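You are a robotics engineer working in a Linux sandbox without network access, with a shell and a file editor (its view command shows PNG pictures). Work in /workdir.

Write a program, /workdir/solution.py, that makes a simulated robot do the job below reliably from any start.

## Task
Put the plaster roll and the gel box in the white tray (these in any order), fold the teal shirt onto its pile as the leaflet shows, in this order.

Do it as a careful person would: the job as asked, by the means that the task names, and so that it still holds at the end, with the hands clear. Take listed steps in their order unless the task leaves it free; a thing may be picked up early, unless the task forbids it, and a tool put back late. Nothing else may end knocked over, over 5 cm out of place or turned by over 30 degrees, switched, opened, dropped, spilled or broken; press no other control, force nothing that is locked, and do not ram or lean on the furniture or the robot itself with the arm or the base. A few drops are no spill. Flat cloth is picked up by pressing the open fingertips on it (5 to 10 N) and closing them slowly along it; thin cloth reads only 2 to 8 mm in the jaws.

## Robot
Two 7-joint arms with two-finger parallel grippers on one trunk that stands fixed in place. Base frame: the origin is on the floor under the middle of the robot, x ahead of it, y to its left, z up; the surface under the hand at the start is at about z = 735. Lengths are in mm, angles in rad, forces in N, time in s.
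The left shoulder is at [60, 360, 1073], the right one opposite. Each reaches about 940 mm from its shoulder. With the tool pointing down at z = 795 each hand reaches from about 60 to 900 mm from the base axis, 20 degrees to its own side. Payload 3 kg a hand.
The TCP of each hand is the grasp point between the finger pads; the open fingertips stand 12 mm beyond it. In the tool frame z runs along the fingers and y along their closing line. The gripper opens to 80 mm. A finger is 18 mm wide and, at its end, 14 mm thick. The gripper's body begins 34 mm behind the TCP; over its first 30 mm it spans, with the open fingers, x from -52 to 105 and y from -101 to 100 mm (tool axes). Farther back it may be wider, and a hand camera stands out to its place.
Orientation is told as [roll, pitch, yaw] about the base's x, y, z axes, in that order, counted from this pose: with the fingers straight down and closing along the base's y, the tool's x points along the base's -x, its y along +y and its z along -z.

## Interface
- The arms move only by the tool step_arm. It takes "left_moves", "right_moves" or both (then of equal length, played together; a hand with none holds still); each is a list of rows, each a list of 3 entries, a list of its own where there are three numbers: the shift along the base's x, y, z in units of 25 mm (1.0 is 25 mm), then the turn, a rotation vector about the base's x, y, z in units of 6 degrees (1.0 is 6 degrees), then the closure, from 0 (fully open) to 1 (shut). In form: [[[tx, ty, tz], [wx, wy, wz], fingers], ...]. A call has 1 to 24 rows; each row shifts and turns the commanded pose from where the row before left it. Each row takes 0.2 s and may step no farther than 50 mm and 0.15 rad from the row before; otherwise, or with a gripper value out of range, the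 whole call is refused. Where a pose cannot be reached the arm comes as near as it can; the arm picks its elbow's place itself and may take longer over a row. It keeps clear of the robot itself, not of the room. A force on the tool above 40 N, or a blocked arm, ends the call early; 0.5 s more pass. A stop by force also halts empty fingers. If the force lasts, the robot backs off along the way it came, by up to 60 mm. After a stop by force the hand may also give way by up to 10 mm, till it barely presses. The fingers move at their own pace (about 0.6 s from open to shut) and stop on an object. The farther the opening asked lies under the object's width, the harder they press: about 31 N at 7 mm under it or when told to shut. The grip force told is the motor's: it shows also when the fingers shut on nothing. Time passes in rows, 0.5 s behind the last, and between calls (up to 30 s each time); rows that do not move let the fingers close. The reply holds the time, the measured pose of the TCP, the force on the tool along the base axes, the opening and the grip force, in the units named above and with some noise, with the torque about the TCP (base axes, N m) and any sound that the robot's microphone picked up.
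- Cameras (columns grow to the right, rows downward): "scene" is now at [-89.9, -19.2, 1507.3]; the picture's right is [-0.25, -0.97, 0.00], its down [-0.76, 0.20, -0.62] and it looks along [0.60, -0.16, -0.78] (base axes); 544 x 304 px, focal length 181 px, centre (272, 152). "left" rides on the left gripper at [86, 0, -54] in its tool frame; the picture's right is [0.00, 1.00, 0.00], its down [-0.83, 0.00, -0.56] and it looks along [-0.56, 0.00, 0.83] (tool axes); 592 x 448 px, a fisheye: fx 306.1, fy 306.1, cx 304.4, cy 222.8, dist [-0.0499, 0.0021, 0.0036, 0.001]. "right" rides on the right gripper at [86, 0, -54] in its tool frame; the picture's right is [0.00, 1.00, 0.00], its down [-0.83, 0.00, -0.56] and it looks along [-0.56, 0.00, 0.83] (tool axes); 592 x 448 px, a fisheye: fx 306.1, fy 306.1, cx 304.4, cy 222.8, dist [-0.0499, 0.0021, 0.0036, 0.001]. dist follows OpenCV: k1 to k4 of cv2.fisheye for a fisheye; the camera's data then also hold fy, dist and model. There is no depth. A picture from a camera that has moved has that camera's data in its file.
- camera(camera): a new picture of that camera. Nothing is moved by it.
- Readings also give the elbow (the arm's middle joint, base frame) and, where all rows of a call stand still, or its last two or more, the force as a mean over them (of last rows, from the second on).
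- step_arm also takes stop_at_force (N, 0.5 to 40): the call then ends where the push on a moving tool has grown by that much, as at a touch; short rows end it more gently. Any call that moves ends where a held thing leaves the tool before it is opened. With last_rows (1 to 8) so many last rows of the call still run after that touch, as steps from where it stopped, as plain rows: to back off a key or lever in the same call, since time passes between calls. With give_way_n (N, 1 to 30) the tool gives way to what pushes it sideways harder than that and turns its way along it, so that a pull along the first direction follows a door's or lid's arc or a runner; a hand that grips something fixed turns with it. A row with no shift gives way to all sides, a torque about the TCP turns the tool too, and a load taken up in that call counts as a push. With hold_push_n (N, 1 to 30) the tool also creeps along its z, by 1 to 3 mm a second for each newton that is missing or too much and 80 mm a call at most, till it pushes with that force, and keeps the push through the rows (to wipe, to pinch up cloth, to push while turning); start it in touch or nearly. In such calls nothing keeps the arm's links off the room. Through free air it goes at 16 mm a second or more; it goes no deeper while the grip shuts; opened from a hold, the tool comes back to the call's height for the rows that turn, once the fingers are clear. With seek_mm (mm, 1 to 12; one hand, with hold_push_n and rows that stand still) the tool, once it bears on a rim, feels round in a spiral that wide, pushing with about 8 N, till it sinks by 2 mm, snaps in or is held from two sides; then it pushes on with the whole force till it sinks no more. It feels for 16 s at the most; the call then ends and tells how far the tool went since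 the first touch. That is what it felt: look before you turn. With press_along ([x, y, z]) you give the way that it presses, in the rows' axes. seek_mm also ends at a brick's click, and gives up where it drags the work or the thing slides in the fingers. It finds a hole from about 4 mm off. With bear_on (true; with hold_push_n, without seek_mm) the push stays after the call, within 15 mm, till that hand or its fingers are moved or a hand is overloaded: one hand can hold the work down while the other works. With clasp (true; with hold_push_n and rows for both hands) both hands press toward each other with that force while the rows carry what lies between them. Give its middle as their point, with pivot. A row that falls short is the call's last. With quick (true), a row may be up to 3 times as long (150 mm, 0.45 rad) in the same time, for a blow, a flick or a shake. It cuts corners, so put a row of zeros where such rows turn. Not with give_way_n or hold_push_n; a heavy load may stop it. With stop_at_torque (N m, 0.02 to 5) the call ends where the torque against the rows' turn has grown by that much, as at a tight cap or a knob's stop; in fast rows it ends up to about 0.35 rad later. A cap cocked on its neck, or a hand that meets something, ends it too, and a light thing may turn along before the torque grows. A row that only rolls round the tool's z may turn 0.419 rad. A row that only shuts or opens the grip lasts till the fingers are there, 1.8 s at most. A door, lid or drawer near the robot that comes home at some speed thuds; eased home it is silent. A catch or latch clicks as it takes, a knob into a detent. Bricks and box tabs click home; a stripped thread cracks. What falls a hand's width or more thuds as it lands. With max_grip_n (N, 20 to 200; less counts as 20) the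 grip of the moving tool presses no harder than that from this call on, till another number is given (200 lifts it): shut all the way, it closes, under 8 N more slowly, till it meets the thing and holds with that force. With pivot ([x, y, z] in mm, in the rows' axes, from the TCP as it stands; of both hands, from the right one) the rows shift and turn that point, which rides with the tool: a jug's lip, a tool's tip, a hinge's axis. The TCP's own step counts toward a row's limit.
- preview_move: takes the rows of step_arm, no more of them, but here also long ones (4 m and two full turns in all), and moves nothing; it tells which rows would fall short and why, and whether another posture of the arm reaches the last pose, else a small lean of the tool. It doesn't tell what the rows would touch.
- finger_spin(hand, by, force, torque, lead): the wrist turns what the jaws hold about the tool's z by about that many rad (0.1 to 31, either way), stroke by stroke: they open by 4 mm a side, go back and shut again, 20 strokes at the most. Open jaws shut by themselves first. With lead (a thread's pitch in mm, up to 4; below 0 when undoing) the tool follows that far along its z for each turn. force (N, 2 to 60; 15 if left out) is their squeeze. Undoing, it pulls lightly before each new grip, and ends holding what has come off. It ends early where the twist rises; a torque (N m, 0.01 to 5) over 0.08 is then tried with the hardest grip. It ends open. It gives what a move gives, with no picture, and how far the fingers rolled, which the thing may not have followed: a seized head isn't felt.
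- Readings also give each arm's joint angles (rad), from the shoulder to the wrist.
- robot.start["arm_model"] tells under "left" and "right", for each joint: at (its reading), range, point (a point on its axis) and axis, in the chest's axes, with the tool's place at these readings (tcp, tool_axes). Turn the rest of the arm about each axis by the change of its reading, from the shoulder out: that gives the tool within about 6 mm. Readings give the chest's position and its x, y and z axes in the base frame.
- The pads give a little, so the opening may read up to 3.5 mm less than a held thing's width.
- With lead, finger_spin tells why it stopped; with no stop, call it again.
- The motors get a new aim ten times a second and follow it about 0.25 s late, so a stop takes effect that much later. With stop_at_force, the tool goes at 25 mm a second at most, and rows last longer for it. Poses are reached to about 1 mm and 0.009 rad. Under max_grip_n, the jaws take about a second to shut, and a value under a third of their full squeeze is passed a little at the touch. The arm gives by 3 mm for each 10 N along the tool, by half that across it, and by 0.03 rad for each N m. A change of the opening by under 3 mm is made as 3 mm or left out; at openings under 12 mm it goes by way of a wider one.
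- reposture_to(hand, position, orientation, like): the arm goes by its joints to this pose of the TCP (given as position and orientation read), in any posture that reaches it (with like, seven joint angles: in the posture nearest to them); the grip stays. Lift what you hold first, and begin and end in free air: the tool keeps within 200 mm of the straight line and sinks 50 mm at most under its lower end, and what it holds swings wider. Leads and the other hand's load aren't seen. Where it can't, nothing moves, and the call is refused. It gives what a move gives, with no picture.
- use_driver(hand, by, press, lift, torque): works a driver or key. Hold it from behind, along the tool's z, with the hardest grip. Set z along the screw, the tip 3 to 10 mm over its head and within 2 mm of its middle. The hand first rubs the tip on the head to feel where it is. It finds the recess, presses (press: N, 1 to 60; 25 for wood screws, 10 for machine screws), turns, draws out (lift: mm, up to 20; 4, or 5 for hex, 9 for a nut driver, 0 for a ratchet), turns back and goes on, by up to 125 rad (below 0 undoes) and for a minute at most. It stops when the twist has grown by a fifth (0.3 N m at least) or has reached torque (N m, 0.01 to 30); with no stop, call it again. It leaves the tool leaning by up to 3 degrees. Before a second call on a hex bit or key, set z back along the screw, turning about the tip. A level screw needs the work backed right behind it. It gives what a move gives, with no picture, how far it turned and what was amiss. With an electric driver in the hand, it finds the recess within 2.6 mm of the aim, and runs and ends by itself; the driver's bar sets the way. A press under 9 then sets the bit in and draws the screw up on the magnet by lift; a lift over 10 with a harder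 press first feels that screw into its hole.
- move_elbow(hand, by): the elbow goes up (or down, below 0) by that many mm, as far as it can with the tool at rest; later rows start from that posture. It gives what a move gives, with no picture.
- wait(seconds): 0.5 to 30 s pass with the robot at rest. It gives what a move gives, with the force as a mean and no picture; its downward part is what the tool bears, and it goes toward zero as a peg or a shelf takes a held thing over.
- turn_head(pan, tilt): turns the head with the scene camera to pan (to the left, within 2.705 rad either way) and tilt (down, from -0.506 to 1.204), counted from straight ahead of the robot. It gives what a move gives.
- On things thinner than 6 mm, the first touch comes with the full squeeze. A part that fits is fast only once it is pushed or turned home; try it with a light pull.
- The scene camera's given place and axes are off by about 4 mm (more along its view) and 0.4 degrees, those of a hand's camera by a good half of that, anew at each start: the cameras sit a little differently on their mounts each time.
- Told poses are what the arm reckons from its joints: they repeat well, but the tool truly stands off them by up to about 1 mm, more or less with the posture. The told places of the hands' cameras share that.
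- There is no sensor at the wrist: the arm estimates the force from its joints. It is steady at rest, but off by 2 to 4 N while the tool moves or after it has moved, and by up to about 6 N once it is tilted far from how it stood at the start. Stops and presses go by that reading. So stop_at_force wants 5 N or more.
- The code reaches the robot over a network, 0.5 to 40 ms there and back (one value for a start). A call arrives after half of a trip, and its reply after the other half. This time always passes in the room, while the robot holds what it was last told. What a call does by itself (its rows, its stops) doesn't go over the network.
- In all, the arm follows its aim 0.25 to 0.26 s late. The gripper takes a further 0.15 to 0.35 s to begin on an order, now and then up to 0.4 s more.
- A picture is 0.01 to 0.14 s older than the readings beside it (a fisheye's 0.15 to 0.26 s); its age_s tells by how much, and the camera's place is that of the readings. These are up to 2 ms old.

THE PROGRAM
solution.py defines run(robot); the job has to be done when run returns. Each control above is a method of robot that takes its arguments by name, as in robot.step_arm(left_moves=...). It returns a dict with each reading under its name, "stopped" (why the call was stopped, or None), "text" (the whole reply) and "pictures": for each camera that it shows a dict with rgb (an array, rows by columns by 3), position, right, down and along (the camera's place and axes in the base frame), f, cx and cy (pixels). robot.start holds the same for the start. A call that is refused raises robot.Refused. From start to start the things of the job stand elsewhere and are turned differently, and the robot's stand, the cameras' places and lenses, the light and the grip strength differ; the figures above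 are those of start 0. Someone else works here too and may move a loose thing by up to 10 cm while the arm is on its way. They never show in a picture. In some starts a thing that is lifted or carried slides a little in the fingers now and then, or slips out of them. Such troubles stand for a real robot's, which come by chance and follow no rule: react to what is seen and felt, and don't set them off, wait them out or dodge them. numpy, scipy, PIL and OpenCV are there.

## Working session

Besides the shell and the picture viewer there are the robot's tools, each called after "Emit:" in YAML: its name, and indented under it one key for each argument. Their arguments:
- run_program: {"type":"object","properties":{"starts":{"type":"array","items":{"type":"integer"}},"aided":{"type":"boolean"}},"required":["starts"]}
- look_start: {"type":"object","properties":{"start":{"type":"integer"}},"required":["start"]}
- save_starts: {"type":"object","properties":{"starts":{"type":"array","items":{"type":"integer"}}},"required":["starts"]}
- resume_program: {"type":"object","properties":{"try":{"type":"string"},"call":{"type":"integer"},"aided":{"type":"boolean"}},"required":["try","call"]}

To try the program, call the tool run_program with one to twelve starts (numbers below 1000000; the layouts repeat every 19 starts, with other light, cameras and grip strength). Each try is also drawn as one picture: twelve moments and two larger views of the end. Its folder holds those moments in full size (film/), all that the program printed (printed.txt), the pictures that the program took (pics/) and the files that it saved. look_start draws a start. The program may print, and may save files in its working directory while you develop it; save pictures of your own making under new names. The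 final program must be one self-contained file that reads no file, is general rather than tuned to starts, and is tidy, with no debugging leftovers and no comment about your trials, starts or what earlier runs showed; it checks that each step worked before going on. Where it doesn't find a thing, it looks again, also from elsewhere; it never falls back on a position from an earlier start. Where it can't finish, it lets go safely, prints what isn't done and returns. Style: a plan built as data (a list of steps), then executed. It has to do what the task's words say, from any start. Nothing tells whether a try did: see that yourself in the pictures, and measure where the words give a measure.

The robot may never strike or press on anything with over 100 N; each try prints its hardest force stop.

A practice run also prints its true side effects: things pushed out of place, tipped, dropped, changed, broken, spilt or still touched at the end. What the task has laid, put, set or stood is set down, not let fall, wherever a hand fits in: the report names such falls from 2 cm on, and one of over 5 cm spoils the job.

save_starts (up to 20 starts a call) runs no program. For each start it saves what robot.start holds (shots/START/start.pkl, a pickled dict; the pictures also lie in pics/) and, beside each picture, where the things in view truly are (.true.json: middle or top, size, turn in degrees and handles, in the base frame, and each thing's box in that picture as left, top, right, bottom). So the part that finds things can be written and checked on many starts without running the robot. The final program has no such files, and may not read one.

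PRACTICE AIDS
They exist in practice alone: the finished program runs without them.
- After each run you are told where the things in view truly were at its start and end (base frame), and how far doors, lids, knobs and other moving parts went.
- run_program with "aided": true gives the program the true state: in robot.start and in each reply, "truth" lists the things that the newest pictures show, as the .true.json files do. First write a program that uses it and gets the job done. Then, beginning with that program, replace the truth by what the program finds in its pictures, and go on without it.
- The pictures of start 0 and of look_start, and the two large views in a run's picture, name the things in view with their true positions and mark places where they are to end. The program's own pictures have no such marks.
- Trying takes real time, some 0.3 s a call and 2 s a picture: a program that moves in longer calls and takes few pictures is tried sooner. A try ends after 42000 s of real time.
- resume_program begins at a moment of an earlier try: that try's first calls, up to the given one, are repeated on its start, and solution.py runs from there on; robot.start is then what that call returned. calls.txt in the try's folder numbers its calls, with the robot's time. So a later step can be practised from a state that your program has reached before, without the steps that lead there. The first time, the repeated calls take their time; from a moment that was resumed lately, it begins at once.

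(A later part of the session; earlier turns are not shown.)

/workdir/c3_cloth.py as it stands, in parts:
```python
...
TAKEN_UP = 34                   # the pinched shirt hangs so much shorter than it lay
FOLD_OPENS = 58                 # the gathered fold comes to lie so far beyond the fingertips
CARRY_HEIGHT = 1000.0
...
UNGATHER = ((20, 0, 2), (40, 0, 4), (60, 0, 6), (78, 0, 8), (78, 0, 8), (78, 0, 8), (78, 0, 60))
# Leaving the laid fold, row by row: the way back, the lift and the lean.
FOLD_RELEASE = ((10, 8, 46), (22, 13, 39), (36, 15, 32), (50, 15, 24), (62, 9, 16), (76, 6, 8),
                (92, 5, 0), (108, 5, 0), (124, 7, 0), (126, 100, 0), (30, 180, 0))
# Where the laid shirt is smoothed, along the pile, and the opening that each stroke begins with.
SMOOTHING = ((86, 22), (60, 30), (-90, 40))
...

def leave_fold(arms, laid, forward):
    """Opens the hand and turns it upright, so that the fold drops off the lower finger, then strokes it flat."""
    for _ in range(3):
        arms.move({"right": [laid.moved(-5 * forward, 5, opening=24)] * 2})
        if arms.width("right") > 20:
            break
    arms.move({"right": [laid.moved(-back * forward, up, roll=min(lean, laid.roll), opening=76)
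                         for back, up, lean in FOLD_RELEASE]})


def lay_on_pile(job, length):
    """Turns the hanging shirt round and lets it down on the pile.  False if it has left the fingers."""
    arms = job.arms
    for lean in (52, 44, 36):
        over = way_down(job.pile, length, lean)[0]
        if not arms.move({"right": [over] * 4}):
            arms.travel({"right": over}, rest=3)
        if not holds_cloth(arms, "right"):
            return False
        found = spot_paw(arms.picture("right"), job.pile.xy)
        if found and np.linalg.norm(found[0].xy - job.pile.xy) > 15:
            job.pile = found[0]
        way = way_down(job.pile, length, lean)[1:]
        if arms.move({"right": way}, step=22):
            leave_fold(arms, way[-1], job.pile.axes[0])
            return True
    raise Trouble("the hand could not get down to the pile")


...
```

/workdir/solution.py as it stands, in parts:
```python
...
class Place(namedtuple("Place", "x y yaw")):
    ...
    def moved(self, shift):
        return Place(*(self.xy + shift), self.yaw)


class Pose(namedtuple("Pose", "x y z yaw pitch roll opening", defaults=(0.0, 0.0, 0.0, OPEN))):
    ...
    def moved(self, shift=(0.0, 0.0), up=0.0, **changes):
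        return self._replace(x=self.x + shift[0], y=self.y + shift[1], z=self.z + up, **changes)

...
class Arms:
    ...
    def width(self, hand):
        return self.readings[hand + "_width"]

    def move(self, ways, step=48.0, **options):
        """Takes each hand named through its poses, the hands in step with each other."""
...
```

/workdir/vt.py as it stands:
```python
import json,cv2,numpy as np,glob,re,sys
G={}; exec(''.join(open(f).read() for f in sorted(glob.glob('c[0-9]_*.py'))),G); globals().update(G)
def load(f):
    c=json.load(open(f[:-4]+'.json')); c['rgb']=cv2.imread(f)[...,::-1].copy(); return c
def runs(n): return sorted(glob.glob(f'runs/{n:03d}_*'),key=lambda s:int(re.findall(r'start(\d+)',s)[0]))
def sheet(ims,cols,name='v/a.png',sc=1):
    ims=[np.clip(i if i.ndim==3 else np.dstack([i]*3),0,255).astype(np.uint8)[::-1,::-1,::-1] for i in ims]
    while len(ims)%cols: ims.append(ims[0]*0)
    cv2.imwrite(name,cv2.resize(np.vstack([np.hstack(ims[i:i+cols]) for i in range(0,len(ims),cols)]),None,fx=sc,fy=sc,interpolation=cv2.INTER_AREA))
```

View /workdir/v/a.png

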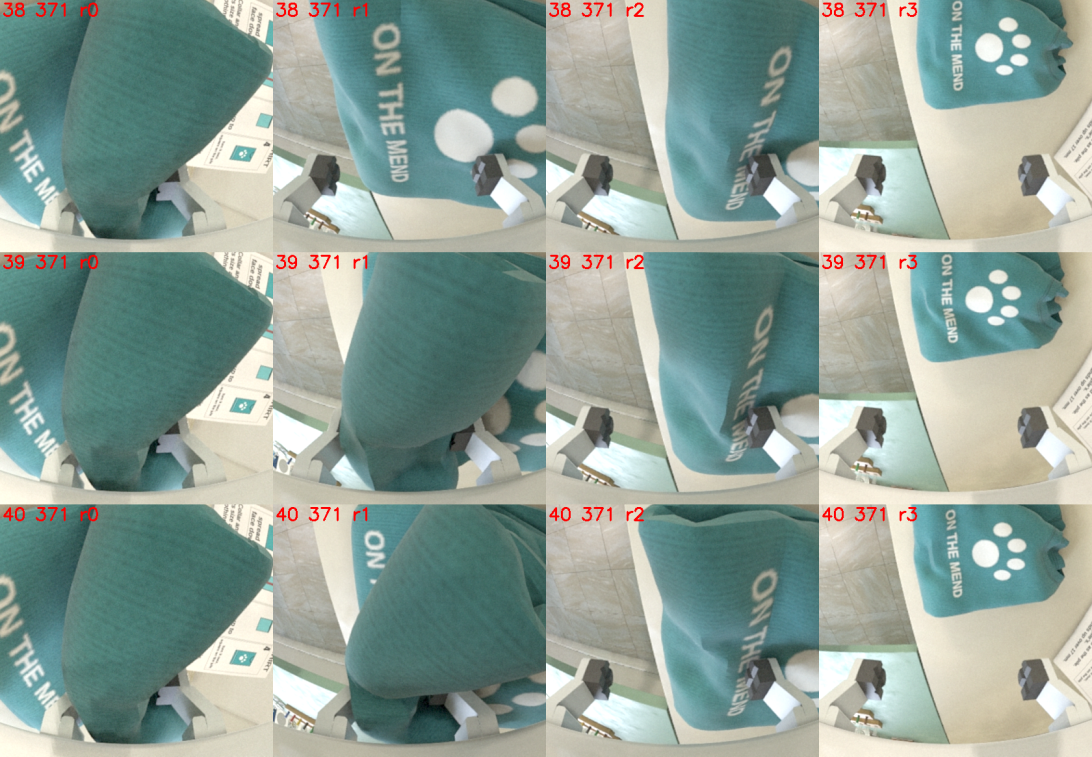

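```bash
cd /workdir && python3 hw.py 34 2>&1 | cut -c1-220; cat hw.py; cat top2.py; cat e.py
```

```text
34 361 w 11.5 L 217 hang c 972 neck z 860 neck z+L 1077 hem z [894, 891] neck u [94, 71, 68]
34 362 w 8.8 L 218 hang c 949 neck z 833 neck z+L 1051 hem z [860, 858] neck u [115, 114, 115]
34 363 w 9.4 L 211 hang c 968 neck z 865 neck z+L 1076 hem z [870, 880] neck u [98, 93, 89]
34 364 w 9.7 L 215 hang c 951 neck z 838 neck z+L 1053 hem z [857, 854] neck u [118, 117, 118]
34 365 w 10.2 L 230 hang c 964 neck z 847 neck z+L 1077 hem z [890, 888] neck u [103, 89, 88]
34 366 w 10.0 L 219 hang c 950 neck z 835 neck z+L 1054 hem z [844, 858] neck u [107, 107, 112]
34 367 w 10.9 L 216 hang c 960 neck z 854 neck z+L 1070 hem z [873, 874] neck u [110, 84, 85]
34 368 w 9.9 L 223 hang c 946 neck z 830 neck z+L 1053 hem z [859, 855] neck u [119, 114, 112]
34 369 w 11.2 L 216 hang c 962 neck z 853 neck z+L 1069 hem z [881, 872] neck u [101, 96, 94]
34 370 w 10.1 L 222 hang c 951 neck z 843 neck z+L 1065 hem z [858, 858] neck u [112, 110, 110]
34 371 w 10.8 L 220 hang c 958 neck z 842 neck z+L 1062 hem z [868, 884] neck u [101, 32, 31]
34 372 w 9.0 L 221 hang c 954 neck z 842 neck z+L 1063 hem z [857, 864] neck u [105, 105, 103]
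from vt import *
import ast
for run in map(int,sys.argv[1:]):
  for d in runs(run):
    L=open(d+'/log.txt').read().split('\n'); q=json.load(open(d+'/truth.json')).get('pile'); Q=Place(*q['centre'][:2],q['yaw']+90)
    W=[float(l.split()[1]) for l in L if re.match(r'W [\d.]+$',l) and float(l.split()[1])<20]
    Z=[(i,ast.literal_eval(l[l.index('{'):])) for i,l in enumerate(L) if l.startswith('Z')]
    h=[(i,z) for i,z in Z if z['top_z']>1000]
    if not h: continue
    i,z=h[-1]; after=[y for j,y in Z if j>i]
    ext=ast.literal_eval([l for l in L[:i] if 'ext' in l][-1].split('ext')[1])
    print(run,d[-3:],'w',W[-1],'L',int(ext[0][1]-ext[0][0]),'hang c',int(z['centre'][2]),'neck z',int(z['neck'][2]),'neck z+L',int(z['neck'][2]+ext[0][1]-ext[0][0]),'hem z',[int(c[2]) for c in z['own_corners'][:2]],'neck u',[int(Q.local(y['neck'][:2])[0]) for y in after[:3]])
# top2.py RUN : final top view of an unaided run in the pile's true frame; prints edges
from vt import *
import os
PILES={0:(596,-560,-7),1:(556,-722,13),2:(530,-563,-10),3:(644,-560,1),4:(558,-556,2),5:(639,-604,-28),6:(581,-552,4),7:(528,-509,-3),8:(500,-582,-5),9:(550,-680,9),10:(552,-592,-5),11:(502,-600,-5),12:(536,-660,14),13:(515,-518,4),14:(512,-554,-6),15:(563,-511,-8),16:(513,-670,-14),17:(496,-729,-3),18:(620,-598,-8)}
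cells=[]; S=os.environ.get('S'); sc=float(os.environ.get('SC',1))
for d in runs(int(sys.argv[1])):
    k=re.findall(r'start(\d+)',d)[0]
    if S and k not in S.split(','): continue
    R=sorted(glob.glob(d+'/pics/*_right.png'))
    p=load(R[int(os.environ.get('I',-1))]); v=Map(p,float(os.environ.get('Z',790)),np.array(p['position'][:2]),400)
    Q=Place(*PILES[int(k)%19])
    g=np.dstack(np.meshgrid(np.arange(-160,160.),np.arange(-135,135.),indexing='ij')); P=Q.at(g)
    im=np.dstack([v.sample(v.rgb[...,c],P) for c in range(3)]); im=np.clip(255*(im/np.percentile(im,97)*.9)**.7,0,255).astype(np.uint8).copy()
    for m,c in((0,(255,0,0)),(25,(0,0,255)),(-25,(0,0,255))): cv2.rectangle(im,(135-94-m,160-114-m),(135+94+m,160+114+m),c,1)
    im=im[::-1,::-1,::-1].copy(); cv2.putText(im,k,(3,14),0,.5,(0,0,255),1)
    cells.append(im)
n=int(os.environ.get('C',4))
while len(cells)%n: cells.append(cells[0]*0)
cv2.imwrite('v/a.png',cv2.resize(np.vstack([np.hstack(cells[i:i+n]) for i in range(0,len(cells),n)]),None,fx=sc,fy=sc,interpolation=cv2.INTER_AREA))
print('start  left right collar fold (edge minus pile edge, outward +)  | width length | max corner | widths at u=-90,0,60')
for d in runs(int(sys.argv[1])):
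    k=re.findall(r'start(\d+)',d)[0]
    if S and k not in S.split(','): continue
    p=load(sorted(glob.glob(d+'/pics/*_right.png'))[-1]); v=Map(p,790,np.array(p['position'][:2]),400); Q=Place(*PILES[int(k)%19])
    P=Q.local(v.points(v.teal())); P=P[(abs(P)<160).all(1)]
    lo,hi=np.percentile(P,[.05,99.95],axis=0)
    w=[np.ptp(P[abs(P[:,0]-u)<2][:,1]) for u in(-90,0,60)]; c=[(lambda a:(a.max()+a.min())/2)(P[abs(P[:,0]-u)<2][:,1]) for u in(-90,0,60)]
    f=spot_paw(p,Q.xy)
    print(k,*np.round([hi[1]-94.5,-lo[1]-94.5,hi[0]-114.5,-lo[0]-114.5]).astype(int),'|',*np.round([hi[1]-lo[1],hi[0]-lo[0]]).astype(int),'| w',*np.round(w).astype(int),'c',*np.round(c).astype(int),'| paw',f and (np.round(Q.local(f[0].xy)).astype(int),round(wrapped(f[0].yaw-Q.yaw)),round(f[1])))
VAR={k:dict(FULL_PINCH=99) for k in (361,363,365,367,369,371)}
_rel=release
def release(arms,onward,rows):
    global FULL_PINCH
    if rows is UNGATHER: FULL_PINCH=8.0; log('UNGATHER')
    _rel(arms,onward,rows)
_lf=leave_fold
def leave_fold(arms,laid,forward):
    arms.picture('right'); _lf(arms,laid,forward)
```

```bash
cd /workdir && python3 - <<'E'
s=open('c3_cloth.py').read()
old=s[s.index("# Leaving the laid fold, row by row"):s.index("# Where the laid shirt is smoothed")]
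new='''# Leaving the laid fold, row by row: the way back, the lift and the lean.  The hand first turns past
# upright with its lower finger at rest, so that the fold slides off it, and only then draws back.
FOLD_DROP = ((-2, 10, 46), (-8, 16, 38), (-12, 20, 30), (-14, 22, 22), (-14, 24, 14),
             (-12, 24, 6), (-8, 26, -2), (-2, 28, -10), (6, 30, -18))
FOLD_STROKE = ((25, 28, -18), (45, 22, -18), (60, 18, -18), (76, 14, -12), (92, 9, -6),
               (108, 5, 0), (124, 7, 0), (126, 100, 0), (30, 180, 0))
'''
s=s.replace(old,new)
old=s[s.index("def leave_fold"):s.index("def lay_on_pile")]
new='''def leave_fold(arms, laid, forward):
    """Opens the hand, lets the fold drop off the lower finger and strokes it flat with the other."""
    for _ in range(3):
        arms.move({"right": [laid.moved(-5 * forward, 5, opening=24)] * 2})
        if arms.width("right") > 20:
            break
    for rows in (FOLD_DROP, FOLD_STROKE):
        arms.move({"right": [laid.moved(-back * forward, up, roll=min(lean, laid.roll), opening=76)
                             for back, up, lean in rows]})


'''
s=s.replace(old,new)
s=s.replace("FOLD_OPENS = 58 ","FOLD_OPENS = 54 ")
open('c3_cloth.py','w').write(s)
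E
cat c[0-9]_*.py > solution.py; python3 -m pyflakes solution.py 2>&1 | head; python3 mock.py $(seq 0 18) 2>&1 | cut -c1-200 | tail -45
```

```text
python3.13: No module named pyflakes
0 165s 7 26 [[-16, 95], [0, -15], [-80, 0]] {0: 78, 1: 41, 2: 50, 3: 110} 
1 167s 7 26 [[-20, 165], [0, -15], [-90, 0]] {0: 67, 1: 35, 2: 50, 3: 109} 
2 164s 7 26 [[-2, 15], [0, -15], [-60, 0]] {0: 74, 1: 48, 2: 61, 3: 109} 
3 169s 7 26 [[-20, 125], [0, -15], [-110, 0]] {0: 66, 1: 30, 2: 18, 3: 109} 
4 165s 7 25 [[-16, 95], [0, -15], [-80, 0]] {0: 78, 1: 41, 2: 50, 3: 110} 
5 166s 7 26 [[-20, 130], [0, -15], [-110, 0]] {0: 66, 1: 31, 2: 18, 3: 109} 
6 167s 7 26 [[-20, 130], [0, -15], [-110, 0]] {0: 66, 1: 31, 2: 18, 3: 109} 
7 164s 7 26 [[-2, 15], [0, -15], [-60, 0]] {0: 74, 1: 48, 2: 61, 3: 109} 
8 163s 7 26 [[-14, 85], [0, -15], [-70, 0]] {0: 69, 1: 46, 2: 60, 3: 109} 
9 166s 7 26 [[-20, 165], [0, -15], [-100, 0]] {0: 68, 1: 35, 2: 49, 3: 109} 
10 162s 7 25 [[-16, 95], [0, -15], [-80, 0]] {0: 78, 1: 41, 2: 50, 3: 110} 
11 164s 7 26 [[-14, 85], [0, -15], [-70, 0]] {0: 69, 1: 46, 2: 60, 3: 109} 
12 165s 7 26 [[-14, 85], [0, -15], [-70, 0]] {0: 69, 1: 46, 2: 60, 3: 109} 
13 173s 7 29 [[-2, 15], [0, -15], [-40, 0]] {0: 62, 1: 43, 2: 67, 3: 110} 
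14 163s 7 26 [[-2, 15], [0, -15], [-60, 0]] {0: 74, 1: 48, 2: 61, 3: 109} 
15 165s 7 26 [[-8, 50], [0, -15], [-90, 0]] {0: 77, 1: 39, 2: 46, 3: 109} 
16 167s 7 26 [[-20, 130], [0, -15], [-60, 0]] {0: 63, 1: 47, 2: 61, 3: 109} 
17 164s 7 26 [[-20, 130], [0, -15], [-60, 0]] {0: 63, 1: 47, 2: 61, 3: 109} 
18 168s 7 26 [[-19, 115], [0, -15], [-120, 0]] {0: 66, 1: 26, 2: 18, 3: 109} 
```

Emit:
run_program:
  starts: [380,381,383,384,385,388,390,392,393,395,396,397]

```text
start 380: the program ran to its end; ended at 227 s after 104 calls; force stops 0; side effects: none; picture: runs/041_start380/film.png
truly, at the start (base frame, mm): plaster roll middle [738.0, 117.0, 747.0], turned 5.0 degrees; shirt tray top [575.0, 210.0, 739.0], turned -83.0 degrees; gel box middle [467.0, 51.0, 748.0], turned -35.0 degrees; teal shirt middle [661.0, -200.0, 737.0], its own corners (two of the hem, then the upper outer ends) [[429.0, -367.0, 737.0], [430.0, -34.0, 737.0], [776.0, 52.0, 738.0], [776.0, -453.0, 738.0]], the middle of its top edge [864.0, -200.0, 737.0], 100% lying open; white tray middle [575.0, 210.0, 750.0], turned -83.0 degrees; red tape gun middle [589.0, 404.0, 764.0], turned 10.0 degrees
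truly, at the end (base frame, mm): plaster roll middle [613.0, 208.0, 751.0], turned 11.0 degrees; shirt tray top [575.0, 210.0, 739.0], turned -83.0 degrees; gel box middle [542.0, 198.0, 752.0], turned -83.0 degrees; teal shirt middle [578.0, -556.0, 791.0], its own corners (two of the hem, then the upper outer ends) [[671.0, -542.0, 782.0], [661.0, -597.0, 781.0], [606.0, -500.0, 799.0], [587.0, -616.0, 786.0]], the middle of its top edge [706.0, -573.0, 782.0], 26% lying open; folded teal shirt middle [596.0, -560.0, 766.0], turned -97.0 degrees; folded teal shirt middle [593.0, -574.0, 745.0], turned -99.0 degrees; red tape gun middle [589.0, 404.0, 764.0], turned 10.0 degrees; white tray middle [575.0, 210.0, 750.0], turned -83.0 degrees; leaflet middle [884.0, -737.0, 868.0], turned -101.0 degrees; brown carton right bottom flap middle [473.0, 610.0, 739.0], turned to -0.0 degrees (shut 90.0, open 0.0); brown carton right wall middle [555.0, 610.0, 739.0], turned to 2.0 degrees (shut 90.0, open 0.0); brown carton back bottom flap middle [469.0, 640.0, 746.0], turned to 0.0 degrees (shut 90.0, open 0.0); brown carton back wall middle [555.0, 640.0, 746.0], turned to 178.0 degrees (shut 90.0, open 0.0)
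truly, parts that move: brown carton right wall turns from 90 (shut) to 0 (open) degrees: 2 at the start, 2 to 2 on the way, 2 at the end; brown carton back top flap turns from 90 (shut) to 0 (open) degrees: 0 at the start, 0 to 0 on the way, 0 at the end; brown carton back wall turns from 90 (shut) to 0 (open) degrees: 178 at the start, 178 to 178 on the way, 178 at the end; brown carton back bottom flap turns from 90 (shut) to 0 (open) degrees: 0 at the start, 0 to 0 on the way, 0 at the end; brown carton right bottom flap turns from 90 (shut) to 0 (open) degrees: -0 at the start, -0 to -0 on the way, -0 at the end
The roll and the box are in the tray, and the shirt lies folded on its pile.

start 381: the program ran to its end; ended at 195 s after 102 calls; force stops 0; side effects: none; picture: runs/041_start381/film.png
truly, at the start (base frame, mm): plaster roll middle [553.0, -22.0, 747.0], turned -94.0 degrees; shirt tray top [586.0, 109.0, 739.0], turned -88.0 degrees; gel box middle [543.0, -94.0, 748.0], turned 16.0 degrees; teal shirt middle [661.0, -300.0, 737.0], its own corners (two of the hem, then the upper outer ends) [[429.0, -467.0, 737.0], [430.0, -134.0, 737.0], [776.0, -48.0, 738.0], [776.0, -553.0, 738.0]], the middle of its top edge [864.0, -300.0, 737.0], 100% lying open; white tray middle [586.0, 109.0, 750.0], turned -88.0 degrees; red tape gun middle [589.0, 304.0, 764.0], turned 10.0 degrees
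truly, at the end (base frame, mm): plaster roll middle [627.0, 113.0, 751.0], turned -43.0 degrees; shirt tray top [586.0, 109.0, 739.0], turned -88.0 degrees; gel box middle [551.0, 108.0, 752.0], turned -89.0 degrees; teal shirt middle [539.0, -724.0, 791.0], its own corners (two of the hem, then the upper outer ends) [[627.0, -672.0, 785.0], [628.0, -742.0, 780.0], [549.0, -668.0, 793.0], [575.0, -756.0, 796.0]], the middle of its top edge [660.0, -688.0, 778.0], 28% lying open; folded teal shirt middle [556.0, -722.0, 766.0], turned -77.0 degrees; folded teal shirt middle [558.0, -724.0, 745.0], turned -80.0 degrees; red tape gun middle [589.0, 304.0, 764.0], turned 10.0 degrees; brown carton right bottom flap middle [473.0, 510.0, 739.0], turned to -0.0 degrees (shut 90.0, open 0.0); leaflet middle [867.0, -818.0, 868.0], turned -99.0 degrees; brown carton back bottom flap middle [469.0, 540.0, 746.0], turned to 0.0 degrees (shut 90.0, open 0.0); brown carton right wall middle [555.0, 510.0, 739.0], turned to 2.0 degrees (shut 90.0, open 0.0); brown carton back wall middle [555.0, 540.0, 746.0], turned to 178.0 degrees (shut 90.0, open 0.0); white tray middle [586.0, 109.0, 750.0], turned -88.0 degrees; brown carton right top flap middle [638.0, 510.0, 739.0], turned to -0.0 degrees (shut 90.0, open 0.0); brown carton back top flap middle [641.0, 540.0, 746.0], turned to 0.0 degrees (shut 90.0, open 0.0)
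truly, parts that move: brown carton right wall turns from 90 (shut) to 0 (open) degrees: 2 at the start, 2 to 2 on the way, 2 at the end; brown carton back top flap turns from 90 (shut) to 0 (open) degrees: 0 at the start, 0 to 0 on the way, 0 at the end; brown carton back wall turns from 90 (shut) to 0 (open) degrees: 178 at the start, 178 to 178 on the way, 178 at the end; brown carton right bottom flap turns from 90 (shut) to 0 (open) degrees: -0 at the start, -0 to -0 on the way, -0 at the end; brown carton back bottom flap turns from 90 (shut) to 0 (open) degrees: 0 at the start, 0 to 0 on the way, 0 at the end; brown carton right top flap turns from 90 (shut) to 0 (open) degrees: -0 at the start, -0 to -0 on the way, -0 at the end
The roll and the box are in the tray, and the shirt lies folded on its pile.

start 383: the program ran to its end; ended at 207 s after 105 calls; force stops 0; side effects: none; picture: runs/041_start383/film.png
truly, at the start (base frame, mm): plaster roll middle [546.0, 47.0, 747.0], turned -104.0 degrees; shirt tray top [555.0, 173.0, 739.0], turned -93.0 degrees; gel box middle [636.0, 40.0, 748.0], turned -162.0 degrees; teal shirt middle [711.0, -200.0, 737.0], its own corners (two of the hem, then the upper outer ends) [[479.0, -367.0, 737.0], [480.0, -34.0, 737.0], [826.0, 52.0, 738.0], [826.0, -453.0, 738.0]], the middle of its top edge [914.0, -200.0, 737.0], 100% lying open; white tray middle [555.0, 173.0, 750.0], turned -93.0 degrees; red tape gun middle [639.0, 404.0, 764.0], turned 10.0 degrees; folded teal shirt middle [644.0, -560.0, 766.0], turned -89.0 degrees; folded teal shirt middle [643.0, -569.0, 745.0], turned -91.0 degrees
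truly, at the end (base frame, mm): plaster roll middle [595.0, 172.0, 751.0], turned -66.0 degrees; shirt tray top [555.0, 173.0, 739.0], turned -93.0 degrees; gel box middle [526.0, 177.0, 752.0], turned 87.0 degrees; teal shirt middle [628.0, -562.0, 790.0], its own corners (two of the hem, then the upper outer ends) [[720.0, -530.0, 787.0], [716.0, -586.0, 784.0], [640.0, -502.0, 792.0], [653.0, -617.0, 789.0]], the middle of its top edge [755.0, -553.0, 791.0], 27% lying open; folded teal shirt middle [644.0, -560.0, 766.0], turned -89.0 degrees; folded teal shirt middle [643.0, -569.0, 745.0], turned -91.0 degrees; white tray middle [555.0, 173.0, 750.0], turned -93.0 degrees; leaflet middle [936.0, -712.0, 868.0], turned -103.0 degrees; red tape gun middle [639.0, 404.0, 764.0], turned 10.0 degrees; brown carton right bottom flap middle [523.0, 610.0, 739.0], turned to -0.0 degrees (shut 90.0, open 0.0); brown carton back bottom flap middle [519.0, 640.0, 746.0], turned to 0.0 degrees (shut 90.0, open 0.0); brown carton right wall middle [605.0, 610.0, 739.0], turned to 2.0 degrees (shut 90.0, open 0.0)
truly, parts that move: brown carton right wall turns from 90 (shut) to 0 (open) degrees: 2 at the start, 2 to 2 on the way, 2 at the end; brown carton right bottom flap turns from 90 (shut) to 0 (open) degrees: -0 at the start, -0 to -0 on the way, -0 at the end; brown carton back bottom flap turns from 90 (shut) to 0 (open) degrees: 0 at the start, 0 to 0 on the way, 0 at the end
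The roll and the box are in the tray, and the shirt lies folded on its pile.

start 384: the program ran to its end; ended at 218 s after 103 calls; force stops 0; side effects: none; picture: runs/041_start384/film.png
truly, at the start (base frame, mm): plaster roll middle [493.0, 25.0, 747.0], turned -103.0 degrees; shirt tray top [590.0, 201.0, 739.0], turned -119.0 degrees; gel box middle [577.0, 31.0, 748.0], turned 0.0 degrees; teal shirt middle [661.0, -200.0, 737.0], its own corners (two of the hem, then the upper outer ends) [[429.0, -367.0, 737.0], [430.0, -34.0, 737.0], [776.0, 52.0, 738.0], [776.0, -453.0, 738.0]], the middle of its top edge [864.0, -200.0, 737.0], 100% lying open; white tray middle [590.0, 201.0, 750.0], turned -119.0 degrees; red tape gun middle [589.0, 404.0, 764.0], turned 10.0 degrees; folded teal shirt middle [558.0, -556.0, 766.0], turned -88.0 degrees; folded teal shirt middle [557.0, -564.0, 745.0], turned -90.0 degrees
truly, at the end (base frame, mm): plaster roll middle [622.0, 178.0, 751.0], turned -132.0 degrees; shirt tray top [590.0, 201.0, 739.0], turned -119.0 degrees; gel box middle [560.0, 212.0, 752.0], turned -120.0 degrees; teal shirt middle [538.0, -554.0, 791.0], its own corners (two of the hem, then the upper outer ends) [[625.0, -524.0, 782.0], [625.0, -593.0, 780.0], [578.0, -509.0, 805.0], [559.0, -611.0, 785.0]], the middle of its top edge [664.0, -531.0, 778.0], 27% lying open; folded teal shirt middle [558.0, -556.0, 766.0], turned -88.0 degrees; folded teal shirt middle [557.0, -564.0, 745.0], turned -90.0 degrees; red tape gun middle [589.0, 404.0, 764.0], turned 10.0 degrees; white tray middle [590.0, 201.0, 750.0], turned -119.0 degrees; leaflet middle [863.0, -701.0, 868.0], turned -106.0 degrees; brown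 carton right bottom flap middle [473.0, 610.0, 739.0], turned to -0.0 degrees (shut 90.0, open 0.0); brown carton right wall middle [555.0, 610.0, 739.0], turned to 2.0 degrees (shut 90.0, open 0.0); brown carton back bottom flap middle [469.0, 640.0, 746.0], turned to 0.0 degrees (shut 90.0, open 0.0); brown carton back wall middle [555.0, 640.0, 746.0], turned to 178.0 degrees (shut 90.0, open 0.0)
truly, parts that move: brown carton right top flap turns from 90 (shut) to 0 (open) degrees: -0 at the start, -0 to -0 on the way, -0 at the end; brown carton right wall turns from 90 (shut) to 0 (open) degrees: 2 at the start, 2 to 2 on the way, 2 at the end; brown carton back wall turns from 90 (shut) to 0 (open) degrees: 178 at the start, 178 to 178 on the way, 178 at the end; brown carton back top flap turns from 90 (shut) to 0 (open) degrees: 0 at the start, 0 to 0 on the way, 0 at the end; brown carton back bottom flap turns from 90 (shut) to 0 (open) degrees: 0 at the start, 0 to 0 on the way, 0 at the end; brown carton right bottom flap turns from 90 (shut) to 0 (open) degrees: -0 at the start, -0 to -0 on the way, -0 at the end
The roll and the box are in the tray, and the shirt lies folded on its pile.

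start 385: the program ran to its end; ended at 211 s after 104 calls; force stops 0; side effects: none; picture: runs/041_start385/film.png
truly, at the start (base frame, mm): plaster roll middle [537.0, 46.0, 747.0], turned -126.0 degrees; shirt tray top [546.0, 180.0, 739.0], turned -86.0 degrees; gel box middle [766.0, 127.0, 748.0], turned -107.0 degrees; teal shirt middle [711.0, -200.0, 737.0], its own corners (two of the hem, then the upper outer ends) [[479.0, -367.0, 737.0], [480.0, -34.0, 737.0], [826.0, 52.0, 738.0], [826.0, -453.0, 738.0]], the middle of its top edge [914.0, -200.0, 737.0], 100% lying open; white tray middle [546.0, 180.0, 750.0], turned -86.0 degrees; red tape gun middle [639.0, 404.0, 764.0], turned 10.0 degrees; folded teal shirt middle [639.0, -604.0, 766.0], turned -118.0 degrees; folded teal shirt middle [632.0, -606.0, 745.0], turned -120.0 degrees
truly, at the end (base frame, mm): plaster roll middle [584.0, 179.0, 751.0], turned -102.0 degrees; shirt tray top [546.0, 180.0, 739.0], turned -86.0 degrees; gel box middle [512.0, 172.0, 752.0], turned -86.0 degrees; teal shirt middle [616.0, -587.0, 792.0], its own corners (two of the hem, then the upper outer ends) [[706.0, -611.0, 783.0], [674.0, -662.0, 783.0], [658.0, -533.0, 800.0], [623.0, -644.0, 786.0]], the middle of its top edge [736.0, -634.0, 778.0], 25% lying open; folded teal shirt middle [639.0, -604.0, 766.0], turned -118.0 degrees; folded teal shirt middle [632.0, -606.0, 745.0], turned -120.0 degrees; white tray middle [546.0, 180.0, 750.0], turned -86.0 degrees; leaflet middle [948.0, -719.0, 868.0], turned -101.0 degrees; red tape gun middle [639.0, 404.0, 764.0], turned 10.0 degrees; brown carton right bottom flap middle [523.0, 610.0, 739.0], turned to -0.0 degrees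 (shut 90.0, open 0.0); brown carton back bottom flap middle [519.0, 640.0, 746.0], turned to 0.0 degrees (shut 90.0, open 0.0); brown carton right wall middle [605.0, 610.0, 739.0], turned to 2.0 degrees (shut 90.0, open 0.0)
truly, parts that move: brown carton right wall turns from 90 (shut) to 0 (open) degrees: 2 at the start, 2 to 2 on the way, 2 at the end; brown carton right top flap turns from 90 (shut) to 0 (open) degrees: -0 at the start, -0 to -0 on the way, -0 at the end; brown carton right bottom flap turns from 90 (shut) to 0 (open) degrees: -0 at the start, -0 to -0 on the way, -0 at the end; brown carton back bottom flap turns from 90 (shut) to 0 (open) degrees: 0 at the start, 0 to 0 on the way, 0 at the end
The roll and the box are in the tray, and the shirt lies folded on its pile.

start 388: the program ran to its end; ended at 207 s after 105 calls; force stops 0; side effects: none; picture: runs/041_start388/film.png
truly, at the start (base frame, mm): plaster roll middle [389.0, -1.0, 747.0], turned -107.0 degrees; shirt tray top [466.0, 133.0, 739.0], turned -75.0 degrees; gel box middle [484.0, 6.0, 748.0], turned -7.0 degrees; teal shirt middle [611.0, -250.0, 737.0], its own corners (two of the hem, then the upper outer ends) [[380.0, -417.0, 737.0], [380.0, -84.0, 737.0], [726.0, 2.0, 738.0], [726.0, -502.0, 738.0]], the middle of its top edge [814.0, -250.0, 737.0], 100% lying open; white tray middle [466.0, 133.0, 750.0], turned -75.0 degrees; folded teal shirt middle [501.0, -582.0, 766.0], turned -95.0 degrees; red tape gun middle [539.0, 354.0, 764.0], turned 10.0 degrees; folded teal shirt middle [498.0, -595.0, 745.0], turned -97.0 degrees
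truly, at the end (base frame, mm): plaster roll middle [503.0, 144.0, 751.0], turned -132.0 degrees; shirt tray top [466.0, 133.0, 739.0], turned -75.0 degrees; gel box middle [437.0, 127.0, 752.0], turned -75.0 degrees; teal shirt middle [478.0, -579.0, 791.0], its own corners (two of the hem, then the upper outer ends) [[564.0, -571.0, 784.0], [554.0, -617.0, 780.0], [516.0, -541.0, 810.0], [502.0, -630.0, 794.0]], the middle of its top edge [605.0, -584.0, 788.0], 27% lying open; folded teal shirt middle [501.0, -582.0, 766.0], turned -95.0 degrees; folded teal shirt middle [498.0, -595.0, 745.0], turned -97.0 degrees; red tape gun middle [539.0, 354.0, 764.0], turned 10.0 degrees; white tray middle [466.0, 133.0, 750.0], turned -75.0 degrees; leaflet middle [793.0, -755.0, 868.0], turned -102.0 degrees; brown carton right bottom flap middle [423.0, 560.0, 739.0], turned to -0.0 degrees (shut 90.0, open 0.0); brown carton right wall middle [505.0, 560.0, 739.0], turned to 2.0 degrees (shut 90.0, open 0.0); brown carton back bottom flap middle [419.0, 590.0, 746.0], turned to 0.0 degrees (shut 90.0, open 0.0); brown carton back wall middle [505.0, 590.0, 746.0], turned to 178.0 degrees (shut 90.0, open 0.0); brown carton right top flap middle [587.0, 560.0, 739.0], turned to -0.0 degrees (shut 90.0, open 0.0); brown carton back top flap middle [591.0, 590.0, 746.0], turned to 0.0 degrees (shut 90.0, open 0.0)
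truly, parts that move: brown carton right wall turns from 90 (shut) to 0 (open) degrees: 2 at the start, 2 to 2 on the way, 2 at the end; brown carton right bottom flap turns from 90 (shut) to 0 (open) degrees: -0 at the start, -0 to -0 on the way, -0 at the end; brown carton back wall turns from 90 (shut) to 0 (open) degrees: 178 at the start, 178 to 178 on the way, 178 at the end; brown carton back bottom flap turns from 90 (shut) to 0 (open) degrees: 0 at the start, 0 to 0 on the way, 0 at the end; brown carton right top flap turns from 90 (shut) to 0 (open) degrees: -0 at the start, -0 to -0 on the way, -0 at the end; brown carton back top flap turns from 90 (shut) to 0 (open) degrees: 0 at the start, 0 to 0 on the way, 0 at the end
The roll and the box are in the tray, and the shirt lies folded on its pile.

start 390: the program ran to its end; ended at 201 s after 102 calls; force stops 0; side effects: none; picture: runs/041_start390/film.png
truly, at the start (base frame, mm): plaster roll middle [433.0, 81.0, 747.0], turned -117.0 degrees; shirt tray top [604.0, 189.0, 739.0], turned -62.0 degrees; gel box middle [540.0, 7.0, 748.0], turned -1.0 degrees; teal shirt middle [661.0, -200.0, 737.0], its own corners (two of the hem, then the upper outer ends) [[429.0, -367.0, 737.0], [430.0, -34.0, 737.0], [776.0, 52.0, 738.0], [776.0, -453.0, 738.0]], the middle of its top edge [864.0, -200.0, 737.0], 100% lying open; white tray middle [604.0, 189.0, 750.0], turned -62.0 degrees; red tape gun middle [589.0, 404.0, 764.0], turned 10.0 degrees; folded teal shirt middle [552.0, -592.0, 766.0], turned -95.0 degrees
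truly, at the end (base frame, mm): plaster roll middle [637.0, 203.0, 751.0], turned -91.0 degrees; shirt tray top [604.0, 189.0, 739.0], turned -62.0 degrees; gel box middle [576.0, 172.0, 752.0], turned -63.0 degrees; teal shirt middle [530.0, -585.0, 790.0], its own corners (two of the hem, then the upper outer ends) [[630.0, -563.0, 779.0], [605.0, -633.0, 780.0], [557.0, -526.0, 798.0], [548.0, -646.0, 789.0]], the middle of its top edge [656.0, -604.0, 780.0], 27% lying open; folded teal shirt middle [552.0, -592.0, 766.0], turned -95.0 degrees; folded teal shirt middle [549.0, -605.0, 745.0], turned -98.0 degrees; red tape gun middle [589.0, 404.0, 764.0], turned 10.0 degrees; white tray middle [604.0, 189.0, 750.0], turned -62.0 degrees; leaflet middle [889.0, -742.0, 868.0], turned -109.0 degrees; brown carton right bottom flap middle [473.0, 610.0, 739.0], turned to -0.0 degrees (shut 90.0, open 0.0); brown carton right wall middle [555.0, 610.0, 739.0], turned to 2.0 degrees (shut 90.0, open 0.0); brown carton back bottom flap middle [469.0, 640.0, 746.0], turned to 0.0 degrees (shut 90.0, open 0.0); brown carton back wall middle [555.0, 640.0, 746.0], turned to 178.0 degrees (shut 90.0, open 0.0)
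truly, parts that move: brown carton right top flap turns from 90 (shut) to 0 (open) degrees: -0 at the start, -0 to -0 on the way, -0 at the end; brown carton right wall turns from 90 (shut) to 0 (open) degrees: 2 at the start, 2 to 2 on the way, 2 at the end; brown carton back top flap turns from 90 (shut) to 0 (open) degrees: 0 at the start, 0 to 0 on the way, 0 at the end; brown carton right bottom flap turns from 90 (shut) to 0 (open) degrees: -0 at the start, -0 to -0 on the way, -0 at the end; brown carton back wall turns from 90 (shut) to 0 (open) degrees: 178 at the start, 178 to 178 on the way, 178 at the end; brown carton back bottom flap turns from 90 (shut) to 0 (open) degrees: 0 at the start, 0 to 0 on the way, 0 at the end
The roll and the box are in the tray, and the shirt lies folded on its pile.

start 392: the program ran to its end; ended at 206 s after 103 calls; force stops 0; side effects: none; picture: runs/041_start392/film.png
truly, at the start (base frame, mm): plaster roll middle [375.0, 4.0, 747.0], turned -103.0 degrees; shirt tray top [441.0, 122.0, 739.0], turned -98.0 degrees; gel box middle [503.0, -16.0, 748.0], turned 3.0 degrees; teal shirt middle [611.0, -250.0, 737.0], its own corners (two of the hem, then the upper outer ends) [[380.0, -417.0, 737.0], [380.0, -84.0, 737.0], [726.0, 2.0, 738.0], [726.0, -502.0, 738.0]], the middle of its top edge [814.0, -250.0, 737.0], 100% lying open; white tray middle [441.0, 122.0, 750.0], turned -98.0 degrees; red tape gun middle [539.0, 354.0, 764.0], turned 10.0 degrees; folded teal shirt middle [536.0, -660.0, 766.0], turned -76.0 degrees; folded teal shirt middle [538.0, -662.0, 745.0], turned -79.0 degrees
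truly, at the end (base frame, mm): plaster roll middle [480.0, 118.0, 751.0], turned -152.0 degrees; shirt tray top [441.0, 122.0, 739.0], turned -98.0 degrees; gel box middle [411.0, 128.0, 752.0], turned -99.0 degrees; teal shirt middle [516.0, -662.0, 791.0], its own corners (two of the hem, then the upper outer ends) [[598.0, -621.0, 788.0], [609.0, -681.0, 785.0], [533.0, -609.0, 795.0], [539.0, -682.0, 783.0]], the middle of its top edge [633.0, -631.0, 788.0], 27% lying open; folded teal shirt middle [536.0, -660.0, 766.0], turned -76.0 degrees; folded teal shirt middle [538.0, -662.0, 745.0], turned -79.0 degrees; red tape gun middle [539.0, 354.0, 764.0], turned 10.0 degrees; leaflet middle [814.0, -770.0, 868.0], turned -96.0 degrees; white tray middle [441.0, 122.0, 750.0], turned -98.0 degrees; brown carton right bottom flap middle [423.0, 560.0, 739.0], turned to -0.0 degrees (shut 90.0, open 0.0); brown carton right wall middle [505.0, 560.0, 739.0], turned to 2.0 degrees (shut 90.0, open 0.0); brown carton back bottom flap middle [419.0, 590.0, 746.0], turned to 0.0 degrees (shut 90.0, open 0.0); brown carton back wall middle [505.0, 590.0, 746.0], turned to 178.0 degrees (shut 90.0, open 0.0); brown carton right top flap middle [587.0, 560.0, 739.0], turned to -0.0 degrees (shut 90.0, open 0.0); brown carton back top flap middle [591.0, 590.0, 746.0], turned to 0.0 degrees (shut 90.0, open 0.0)
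truly, parts that move: brown carton right bottom flap turns from 90 (shut) to 0 (open) degrees: -0 at the start, -0 to -0 on the way, -0 at the end; brown carton right wall turns from 90 (shut) to 0 (open) degrees: 2 at the start, 2 to 2 on the way, 2 at the end; brown carton back bottom flap turns from 90 (shut) to 0 (open) degrees: 0 at the start, 0 to 0 on the way, 0 at the end; brown carton back wall turns from 90 (shut) to 0 (open) degrees: 178 at the start, 178 to 178 on the way, 178 at the end; brown carton right top flap turns from 90 (shut) to 0 (open) degrees: -0 at the start, -0 to -0 on the way, -0 at the end; brown carton back top flap turns from 90 (shut) to 0 (open) degrees: 0 at the start, 0 to 0 on the way, 0 at the end
The roll and the box are in the tray, and the shirt lies folded on its pile.

start 393: the program ran to its end; ended at 230 s after 115 calls; force stops 0; side effects: none; picture: runs/041_start393/film.png
truly, at the start (base frame, mm): plaster roll middle [391.0, 202.0, 747.0], turned -87.0 degrees; shirt tray top [445.0, 320.0, 739.0], turned -94.0 degrees; gel box middle [498.0, 169.0, 748.0], turned -9.0 degrees; teal shirt middle [611.0, -100.0, 737.0], its own corners (two of the hem, then the upper outer ends) [[379.0, -267.0, 737.0], [380.0, 66.0, 737.0], [726.0, 152.0, 738.0], [726.0, -353.0, 738.0]], the middle of its top edge [814.0, -100.0, 737.0], 100% lying open; white tray middle [445.0, 320.0, 750.0], turned -94.0 degrees; red tape gun middle [539.0, 504.0, 764.0], turned 10.0 degrees
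truly, at the end (base frame, mm): plaster roll middle [485.0, 315.0, 751.0], turned 29.0 degrees; shirt tray top [445.0, 320.0, 739.0], turned -94.0 degrees; gel box middle [416.0, 321.0, 752.0], turned -94.0 degrees; teal shirt middle [497.0, -522.0, 791.0], its own corners (two of the hem, then the upper outer ends) [[591.0, -487.0, 780.0], [577.0, -555.0, 781.0], [518.0, -467.0, 802.0], [520.0, -564.0, 786.0]], the middle of its top edge [623.0, -516.0, 787.0], 27% lying open; folded teal shirt middle [515.0, -518.0, 766.0], turned -86.0 degrees; folded teal shirt middle [517.0, -525.0, 745.0], turned -88.0 degrees; white tray middle [445.0, 320.0, 750.0], turned -94.0 degrees; red tape gun middle [539.0, 504.0, 764.0], turned 10.0 degrees; leaflet middle [828.0, -615.0, 868.0], turned -102.0 degrees
truly, parts that move: brown carton back wall turns from 90 (shut) to 0 (open) degrees: 178 at the start, 178 to 178 on the way, 178 at the end; brown carton back bottom flap turns from 90 (shut) to 0 (open) degrees: 0 at the start, 0 to 0 on the way, 0 at the end; brown carton back top flap turns from 90 (shut) to 0 (open) degrees: 0 at the start, 0 to 0 on the way, 0 at the end
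The roll and the box are in the tray, and the shirt lies folded on its pile.

start 395: the program ran to its end; ended at 226 s after 105 calls; force stops 0; side effects: none; picture: runs/041_start395/film.png
truly, at the start (base frame, mm): plaster roll middle [438.0, 90.0, 747.0], turned -83.0 degrees; shirt tray top [568.0, 236.0, 739.0], turned -85.0 degrees; gel box middle [533.0, 114.0, 748.0], turned -19.0 degrees; teal shirt middle [661.0, -150.0, 737.0], its own corners (two of the hem, then the upper outer ends) [[429.0, -317.0, 737.0], [430.0, 16.0, 737.0], [776.0, 102.0, 738.0], [776.0, -403.0, 738.0]], the middle of its top edge [864.0, -150.0, 737.0], 100% lying open; white tray middle [568.0, 236.0, 750.0], turned -85.0 degrees; red tape gun middle [589.0, 454.0, 764.0], turned 10.0 degrees; folded teal shirt middle [563.0, -511.0, 766.0], turned -98.0 degrees; folded teal shirt middle [560.0, -525.0, 745.0], turned -101.0 degrees
truly, at the end (base frame, mm): plaster roll middle [607.0, 238.0, 751.0], turned -78.0 degrees; shirt tray top [568.0, 236.0, 739.0], turned -85.0 degrees; gel box middle [538.0, 231.0, 752.0], turned -84.0 degrees; teal shirt middle [547.0, -506.0, 790.0], its own corners (two of the hem, then the upper outer ends) [[642.0, -484.0, 783.0], [630.0, -562.0, 781.0], [585.0, -467.0, 803.0], [566.0, -561.0, 786.0]], the middle of its top edge [676.0, -511.0, 778.0], 28% lying open; folded teal shirt middle [563.0, -511.0, 766.0], turned -98.0 degrees; folded teal shirt middle [560.0, -525.0, 745.0], turned -101.0 degrees; white tray middle [568.0, 236.0, 750.0], turned -85.0 degrees; red tape gun middle [589.0, 454.0, 764.0], turned 10.0 degrees; leaflet middle [856.0, -708.0, 868.0], turned -102.0 degrees; brown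 carton right bottom flap middle [473.0, 660.0, 739.0], turned to -0.0 degrees (shut 90.0, open 0.0)
truly, parts that move: brown carton right top flap turns from 90 (shut) to 0 (open) degrees: -0 at the start, -0 to -0 on the way, -0 at the end; brown carton right wall turns from 90 (shut) to 0 (open) degrees: 2 at the start, 2 to 2 on the way, 2 at the end; brown carton right bottom flap turns from 90 (shut) to 0 (open) degrees: -0 at the start, -0 to -0 on the way, -0 at the end
The roll and the box are in the tray, and the shirt lies folded on its pile.

start 396: the program ran to its end; ended at 207 s after 105 calls; force stops 0; side effects: none; picture: runs/041_start396/film.png
truly, at the start (base frame, mm): plaster roll middle [383.0, -94.0, 747.0], turned -111.0 degrees; shirt tray top [539.0, 89.0, 739.0], turned -102.0 degrees; gel box middle [485.0, -40.0, 748.0], turned 19.0 degrees; teal shirt middle [611.0, -300.0, 737.0], its own corners (two of the hem, then the upper outer ends) [[379.0, -467.0, 737.0], [380.0, -134.0, 737.0], [726.0, -48.0, 738.0], [726.0, -553.0, 738.0]], the middle of its top edge [814.0, -300.0, 737.0], 100% lying open; white tray middle [539.0, 89.0, 750.0], turned -102.0 degrees; red tape gun middle [539.0, 304.0, 764.0], turned 10.0 degrees
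truly, at the end (base frame, mm): plaster roll middle [576.0, 85.0, 751.0], turned -124.0 degrees; shirt tray top [539.0, 89.0, 739.0], turned -102.0 degrees; gel box middle [512.0, 102.0, 752.0], turned -101.0 degrees; teal shirt middle [493.0, -660.0, 790.0], its own corners (two of the hem, then the upper outer ends) [[594.0, -662.0, 781.0], [564.0, -736.0, 780.0], [531.0, -615.0, 800.0], [505.0, -712.0, 793.0]], the middle of its top edge [613.0, -690.0, 778.0], 28% lying open; folded teal shirt middle [513.0, -670.0, 766.0], turned -104.0 degrees; folded teal shirt middle [509.0, -680.0, 745.0], turned -106.0 degrees; red tape gun middle [539.0, 304.0, 764.0], turned 10.0 degrees; brown carton right bottom flap middle [423.0, 510.0, 739.0], turned to -0.0 degrees (shut 90.0, open 0.0); brown carton right wall middle [505.0, 510.0, 739.0], turned to 2.0 degrees (shut 90.0, open 0.0); brown carton back bottom flap middle [419.0, 540.0, 746.0], turned to 0.0 degrees (shut 90.0, open 0.0); brown carton back wall middle [505.0, 540.0, 746.0], turned to 178.0 degrees (shut 90.0, open 0.0); brown carton right top flap middle [588.0, 510.0, 739.0], turned to -0.0 degrees (shut 90.0, open 0.0); brown carton back top flap middle [591.0, 540.0, 746.0], turned to 0.0 degrees (shut 90.0, open 0.0); leaflet middle [835.0, -848.0, 868.0], turned -96.0 degrees; white tray middle [539.0, 89.0, 750.0], turned -102.0 degrees
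truly, parts that move: brown carton right top flap turns from 90 (shut) to 0 (open) degrees: -0 at the start, -0 to -0 on the way, -0 at the end; brown carton right wall turns from 90 (shut) to 0 (open) degrees: 2 at the start, 2 to 2 on the way, 2 at the end; brown carton right bottom flap turns from 90 (shut) to 0 (open) degrees: -0 at the start, -0 to -0 on the way, -0 at the end; brown carton back wall turns from 90 (shut) to 0 (open) degrees: 178 at the start, 178 to 178 on the way, 178 at the end; brown carton back top flap turns from 90 (shut) to 0 (open) degrees: 0 at the start, 0 to 0 on the way, 0 at the end; brown carton back bottom flap turns from 90 (shut) to 0 (open) degrees: 0 at the start, 0 to 0 on the way, 0 at the end
The roll and the box are in the tray, and the shirt lies folded on its pile.

start 397: the program ran to its end; ended at 218 s after 103 calls; force stops 0; side effects: none; picture: runs/041_start397/film.png
truly, at the start (base frame, mm): plaster roll middle [392.0, -26.0, 747.0], turned -53.0 degrees; shirt tray top [536.0, 88.0, 739.0], turned -97.0 degrees; gel box middle [488.0, -30.0, 748.0], turned -17.0 degrees; teal shirt middle [611.0, -300.0, 737.0], its own corners (two of the hem, then the upper outer ends) [[379.0, -467.0, 737.0], [380.0, -134.0, 737.0], [726.0, -48.0, 738.0], [726.0, -553.0, 738.0]], the middle of its top edge [814.0, -300.0, 737.0], 100% lying open; white tray middle [536.0, 88.0, 750.0], turned -97.0 degrees; red tape gun middle [539.0, 304.0, 764.0], turned 10.0 degrees
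truly, at the end (base frame, mm): plaster roll middle [575.0, 82.0, 751.0], turned -61.0 degrees; shirt tray top [536.0, 88.0, 739.0], turned -97.0 degrees; gel box middle [504.0, 89.0, 752.0], turned -97.0 degrees; teal shirt middle [473.0, -729.0, 790.0], its own corners (two of the hem, then the upper outer ends) [[553.0, -682.0, 780.0], [552.0, -776.0, 780.0], [505.0, -681.0, 797.0], [496.0, -785.0, 786.0]], the middle of its top edge [601.0, -739.0, 778.0], 29% lying open; folded teal shirt middle [496.0, -729.0, 766.0], turned -93.0 degrees; folded teal shirt middle [494.0, -741.0, 745.0], turned -96.0 degrees; red tape gun middle [539.0, 304.0, 764.0], turned 10.0 degrees; brown carton right bottom flap middle [423.0, 510.0, 739.0], turned to -0.0 degrees (shut 90.0, open 0.0); brown carton right wall middle [505.0, 510.0, 739.0], turned to 2.0 degrees (shut 90.0, open 0.0); brown carton back bottom flap middle [419.0, 540.0, 746.0], turned to 0.0 degrees (shut 90.0, open 0.0); brown carton back wall middle [505.0, 540.0, 746.0], turned to 178.0 degrees (shut 90.0, open 0.0); leaflet middle [810.0, -861.0, 868.0], turned -101.0 degrees; brown carton right top flap middle [588.0, 510.0, 739.0], turned to -0.0 degrees (shut 90.0, open 0.0); brown carton back top flap middle [591.0, 540.0, 746.0], turned to 0.0 degrees (shut 90.0, open 0.0); white tray middle [536.0, 88.0, 750.0], turned -97.0 degrees
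truly, parts that move: brown carton right top flap turns from 90 (shut) to 0 (open) degrees: -0 at the start, -0 to -0 on the way, -0 at the end; brown carton right wall turns from 90 (shut) to 0 (open) degrees: 2 at the start, 2 to 2 on the way, 2 at the end; brown carton back wall turns from 90 (shut) to 0 (open) degrees: 178 at the start, 178 to 178 on the way, 178 at the end; brown carton right bottom flap turns from 90 (shut) to 0 (open) degrees: -0 at the start, -0 to -0 on the way, -0 at the end; brown carton back bottom flap turns from 90 (shut) to 0 (open) degrees: 0 at the start, 0 to 0 on the way, 0 at the end; brown carton back top flap turns from 90 (shut) to 0 (open) degrees: 0 at the start, 0 to 0 on the way, 0 at the end
The roll and the box are in the tray, and the shirt lies folded on its pile.
```

```bash
cd /workdir && cp solution.py old_sol_run41.txt; SC=1.25 python3 top2.py 41
```

```text
start  left right collar fold (edge minus pile edge, outward +)  | width length | max corner | widths at u=-90,0,60
380 -5 -9 4 2 | 175 234 | w 176 162 165 c 2 0 -1 | paw (array([22,  5]), -2, 801)
381 -3 2 -1 9 | 188 237 | w 188 173 168 c -3 0 -1 | paw (array([17,  6]), 2, 811)
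383 -4 9 2 4 | 194 234 | w 194 174 169 c -6 -6 -1 | paw (array([17, -3]), 2, 803)
384 -1 -10 -4 8 | 178 233 | w 178 169 166 c 5 2 0 | paw (array([13, 16]), 0, 802)
385 -9 -6 -5 13 | 175 238 | w 169 165 168 c -3 -4 -4 | paw (array([11,  5]), 3, 801)
388 4 -2 -3 9 | 191 236 | w 189 166 168 c 4 0 1 | paw (array([18,  9]), -3, 811)
390 2 -11 -3 5 | 181 230 | w 182 170 167 c 7 3 0 | paw (array([14,  2]), -4, 801)
392 1 -2 -12 10 | 187 227 | w 188 178 167 c 2 1 1 | paw (array([3, 0]), -1, 804)
393 2 -4 3 3 | 187 235 | w 185 173 171 c 5 -4 -1 | paw (array([20,  0]), -6, 809)
395 -1 -1 -2 2 | 187 229 | w 188 171 170 c 0 -2 -2 | paw (array([19,  6]), 1, 800)
396 8 -10 -6 7 | 187 230 | w 185 176 169 c 10 4 0 | paw (array([ 7, 12]), -3, 797)
397 -4 5 -3 14 | 190 240 | w 189 183 172 c -5 -5 -3 | paw (array([ 12, -10]), -3, 805)
```

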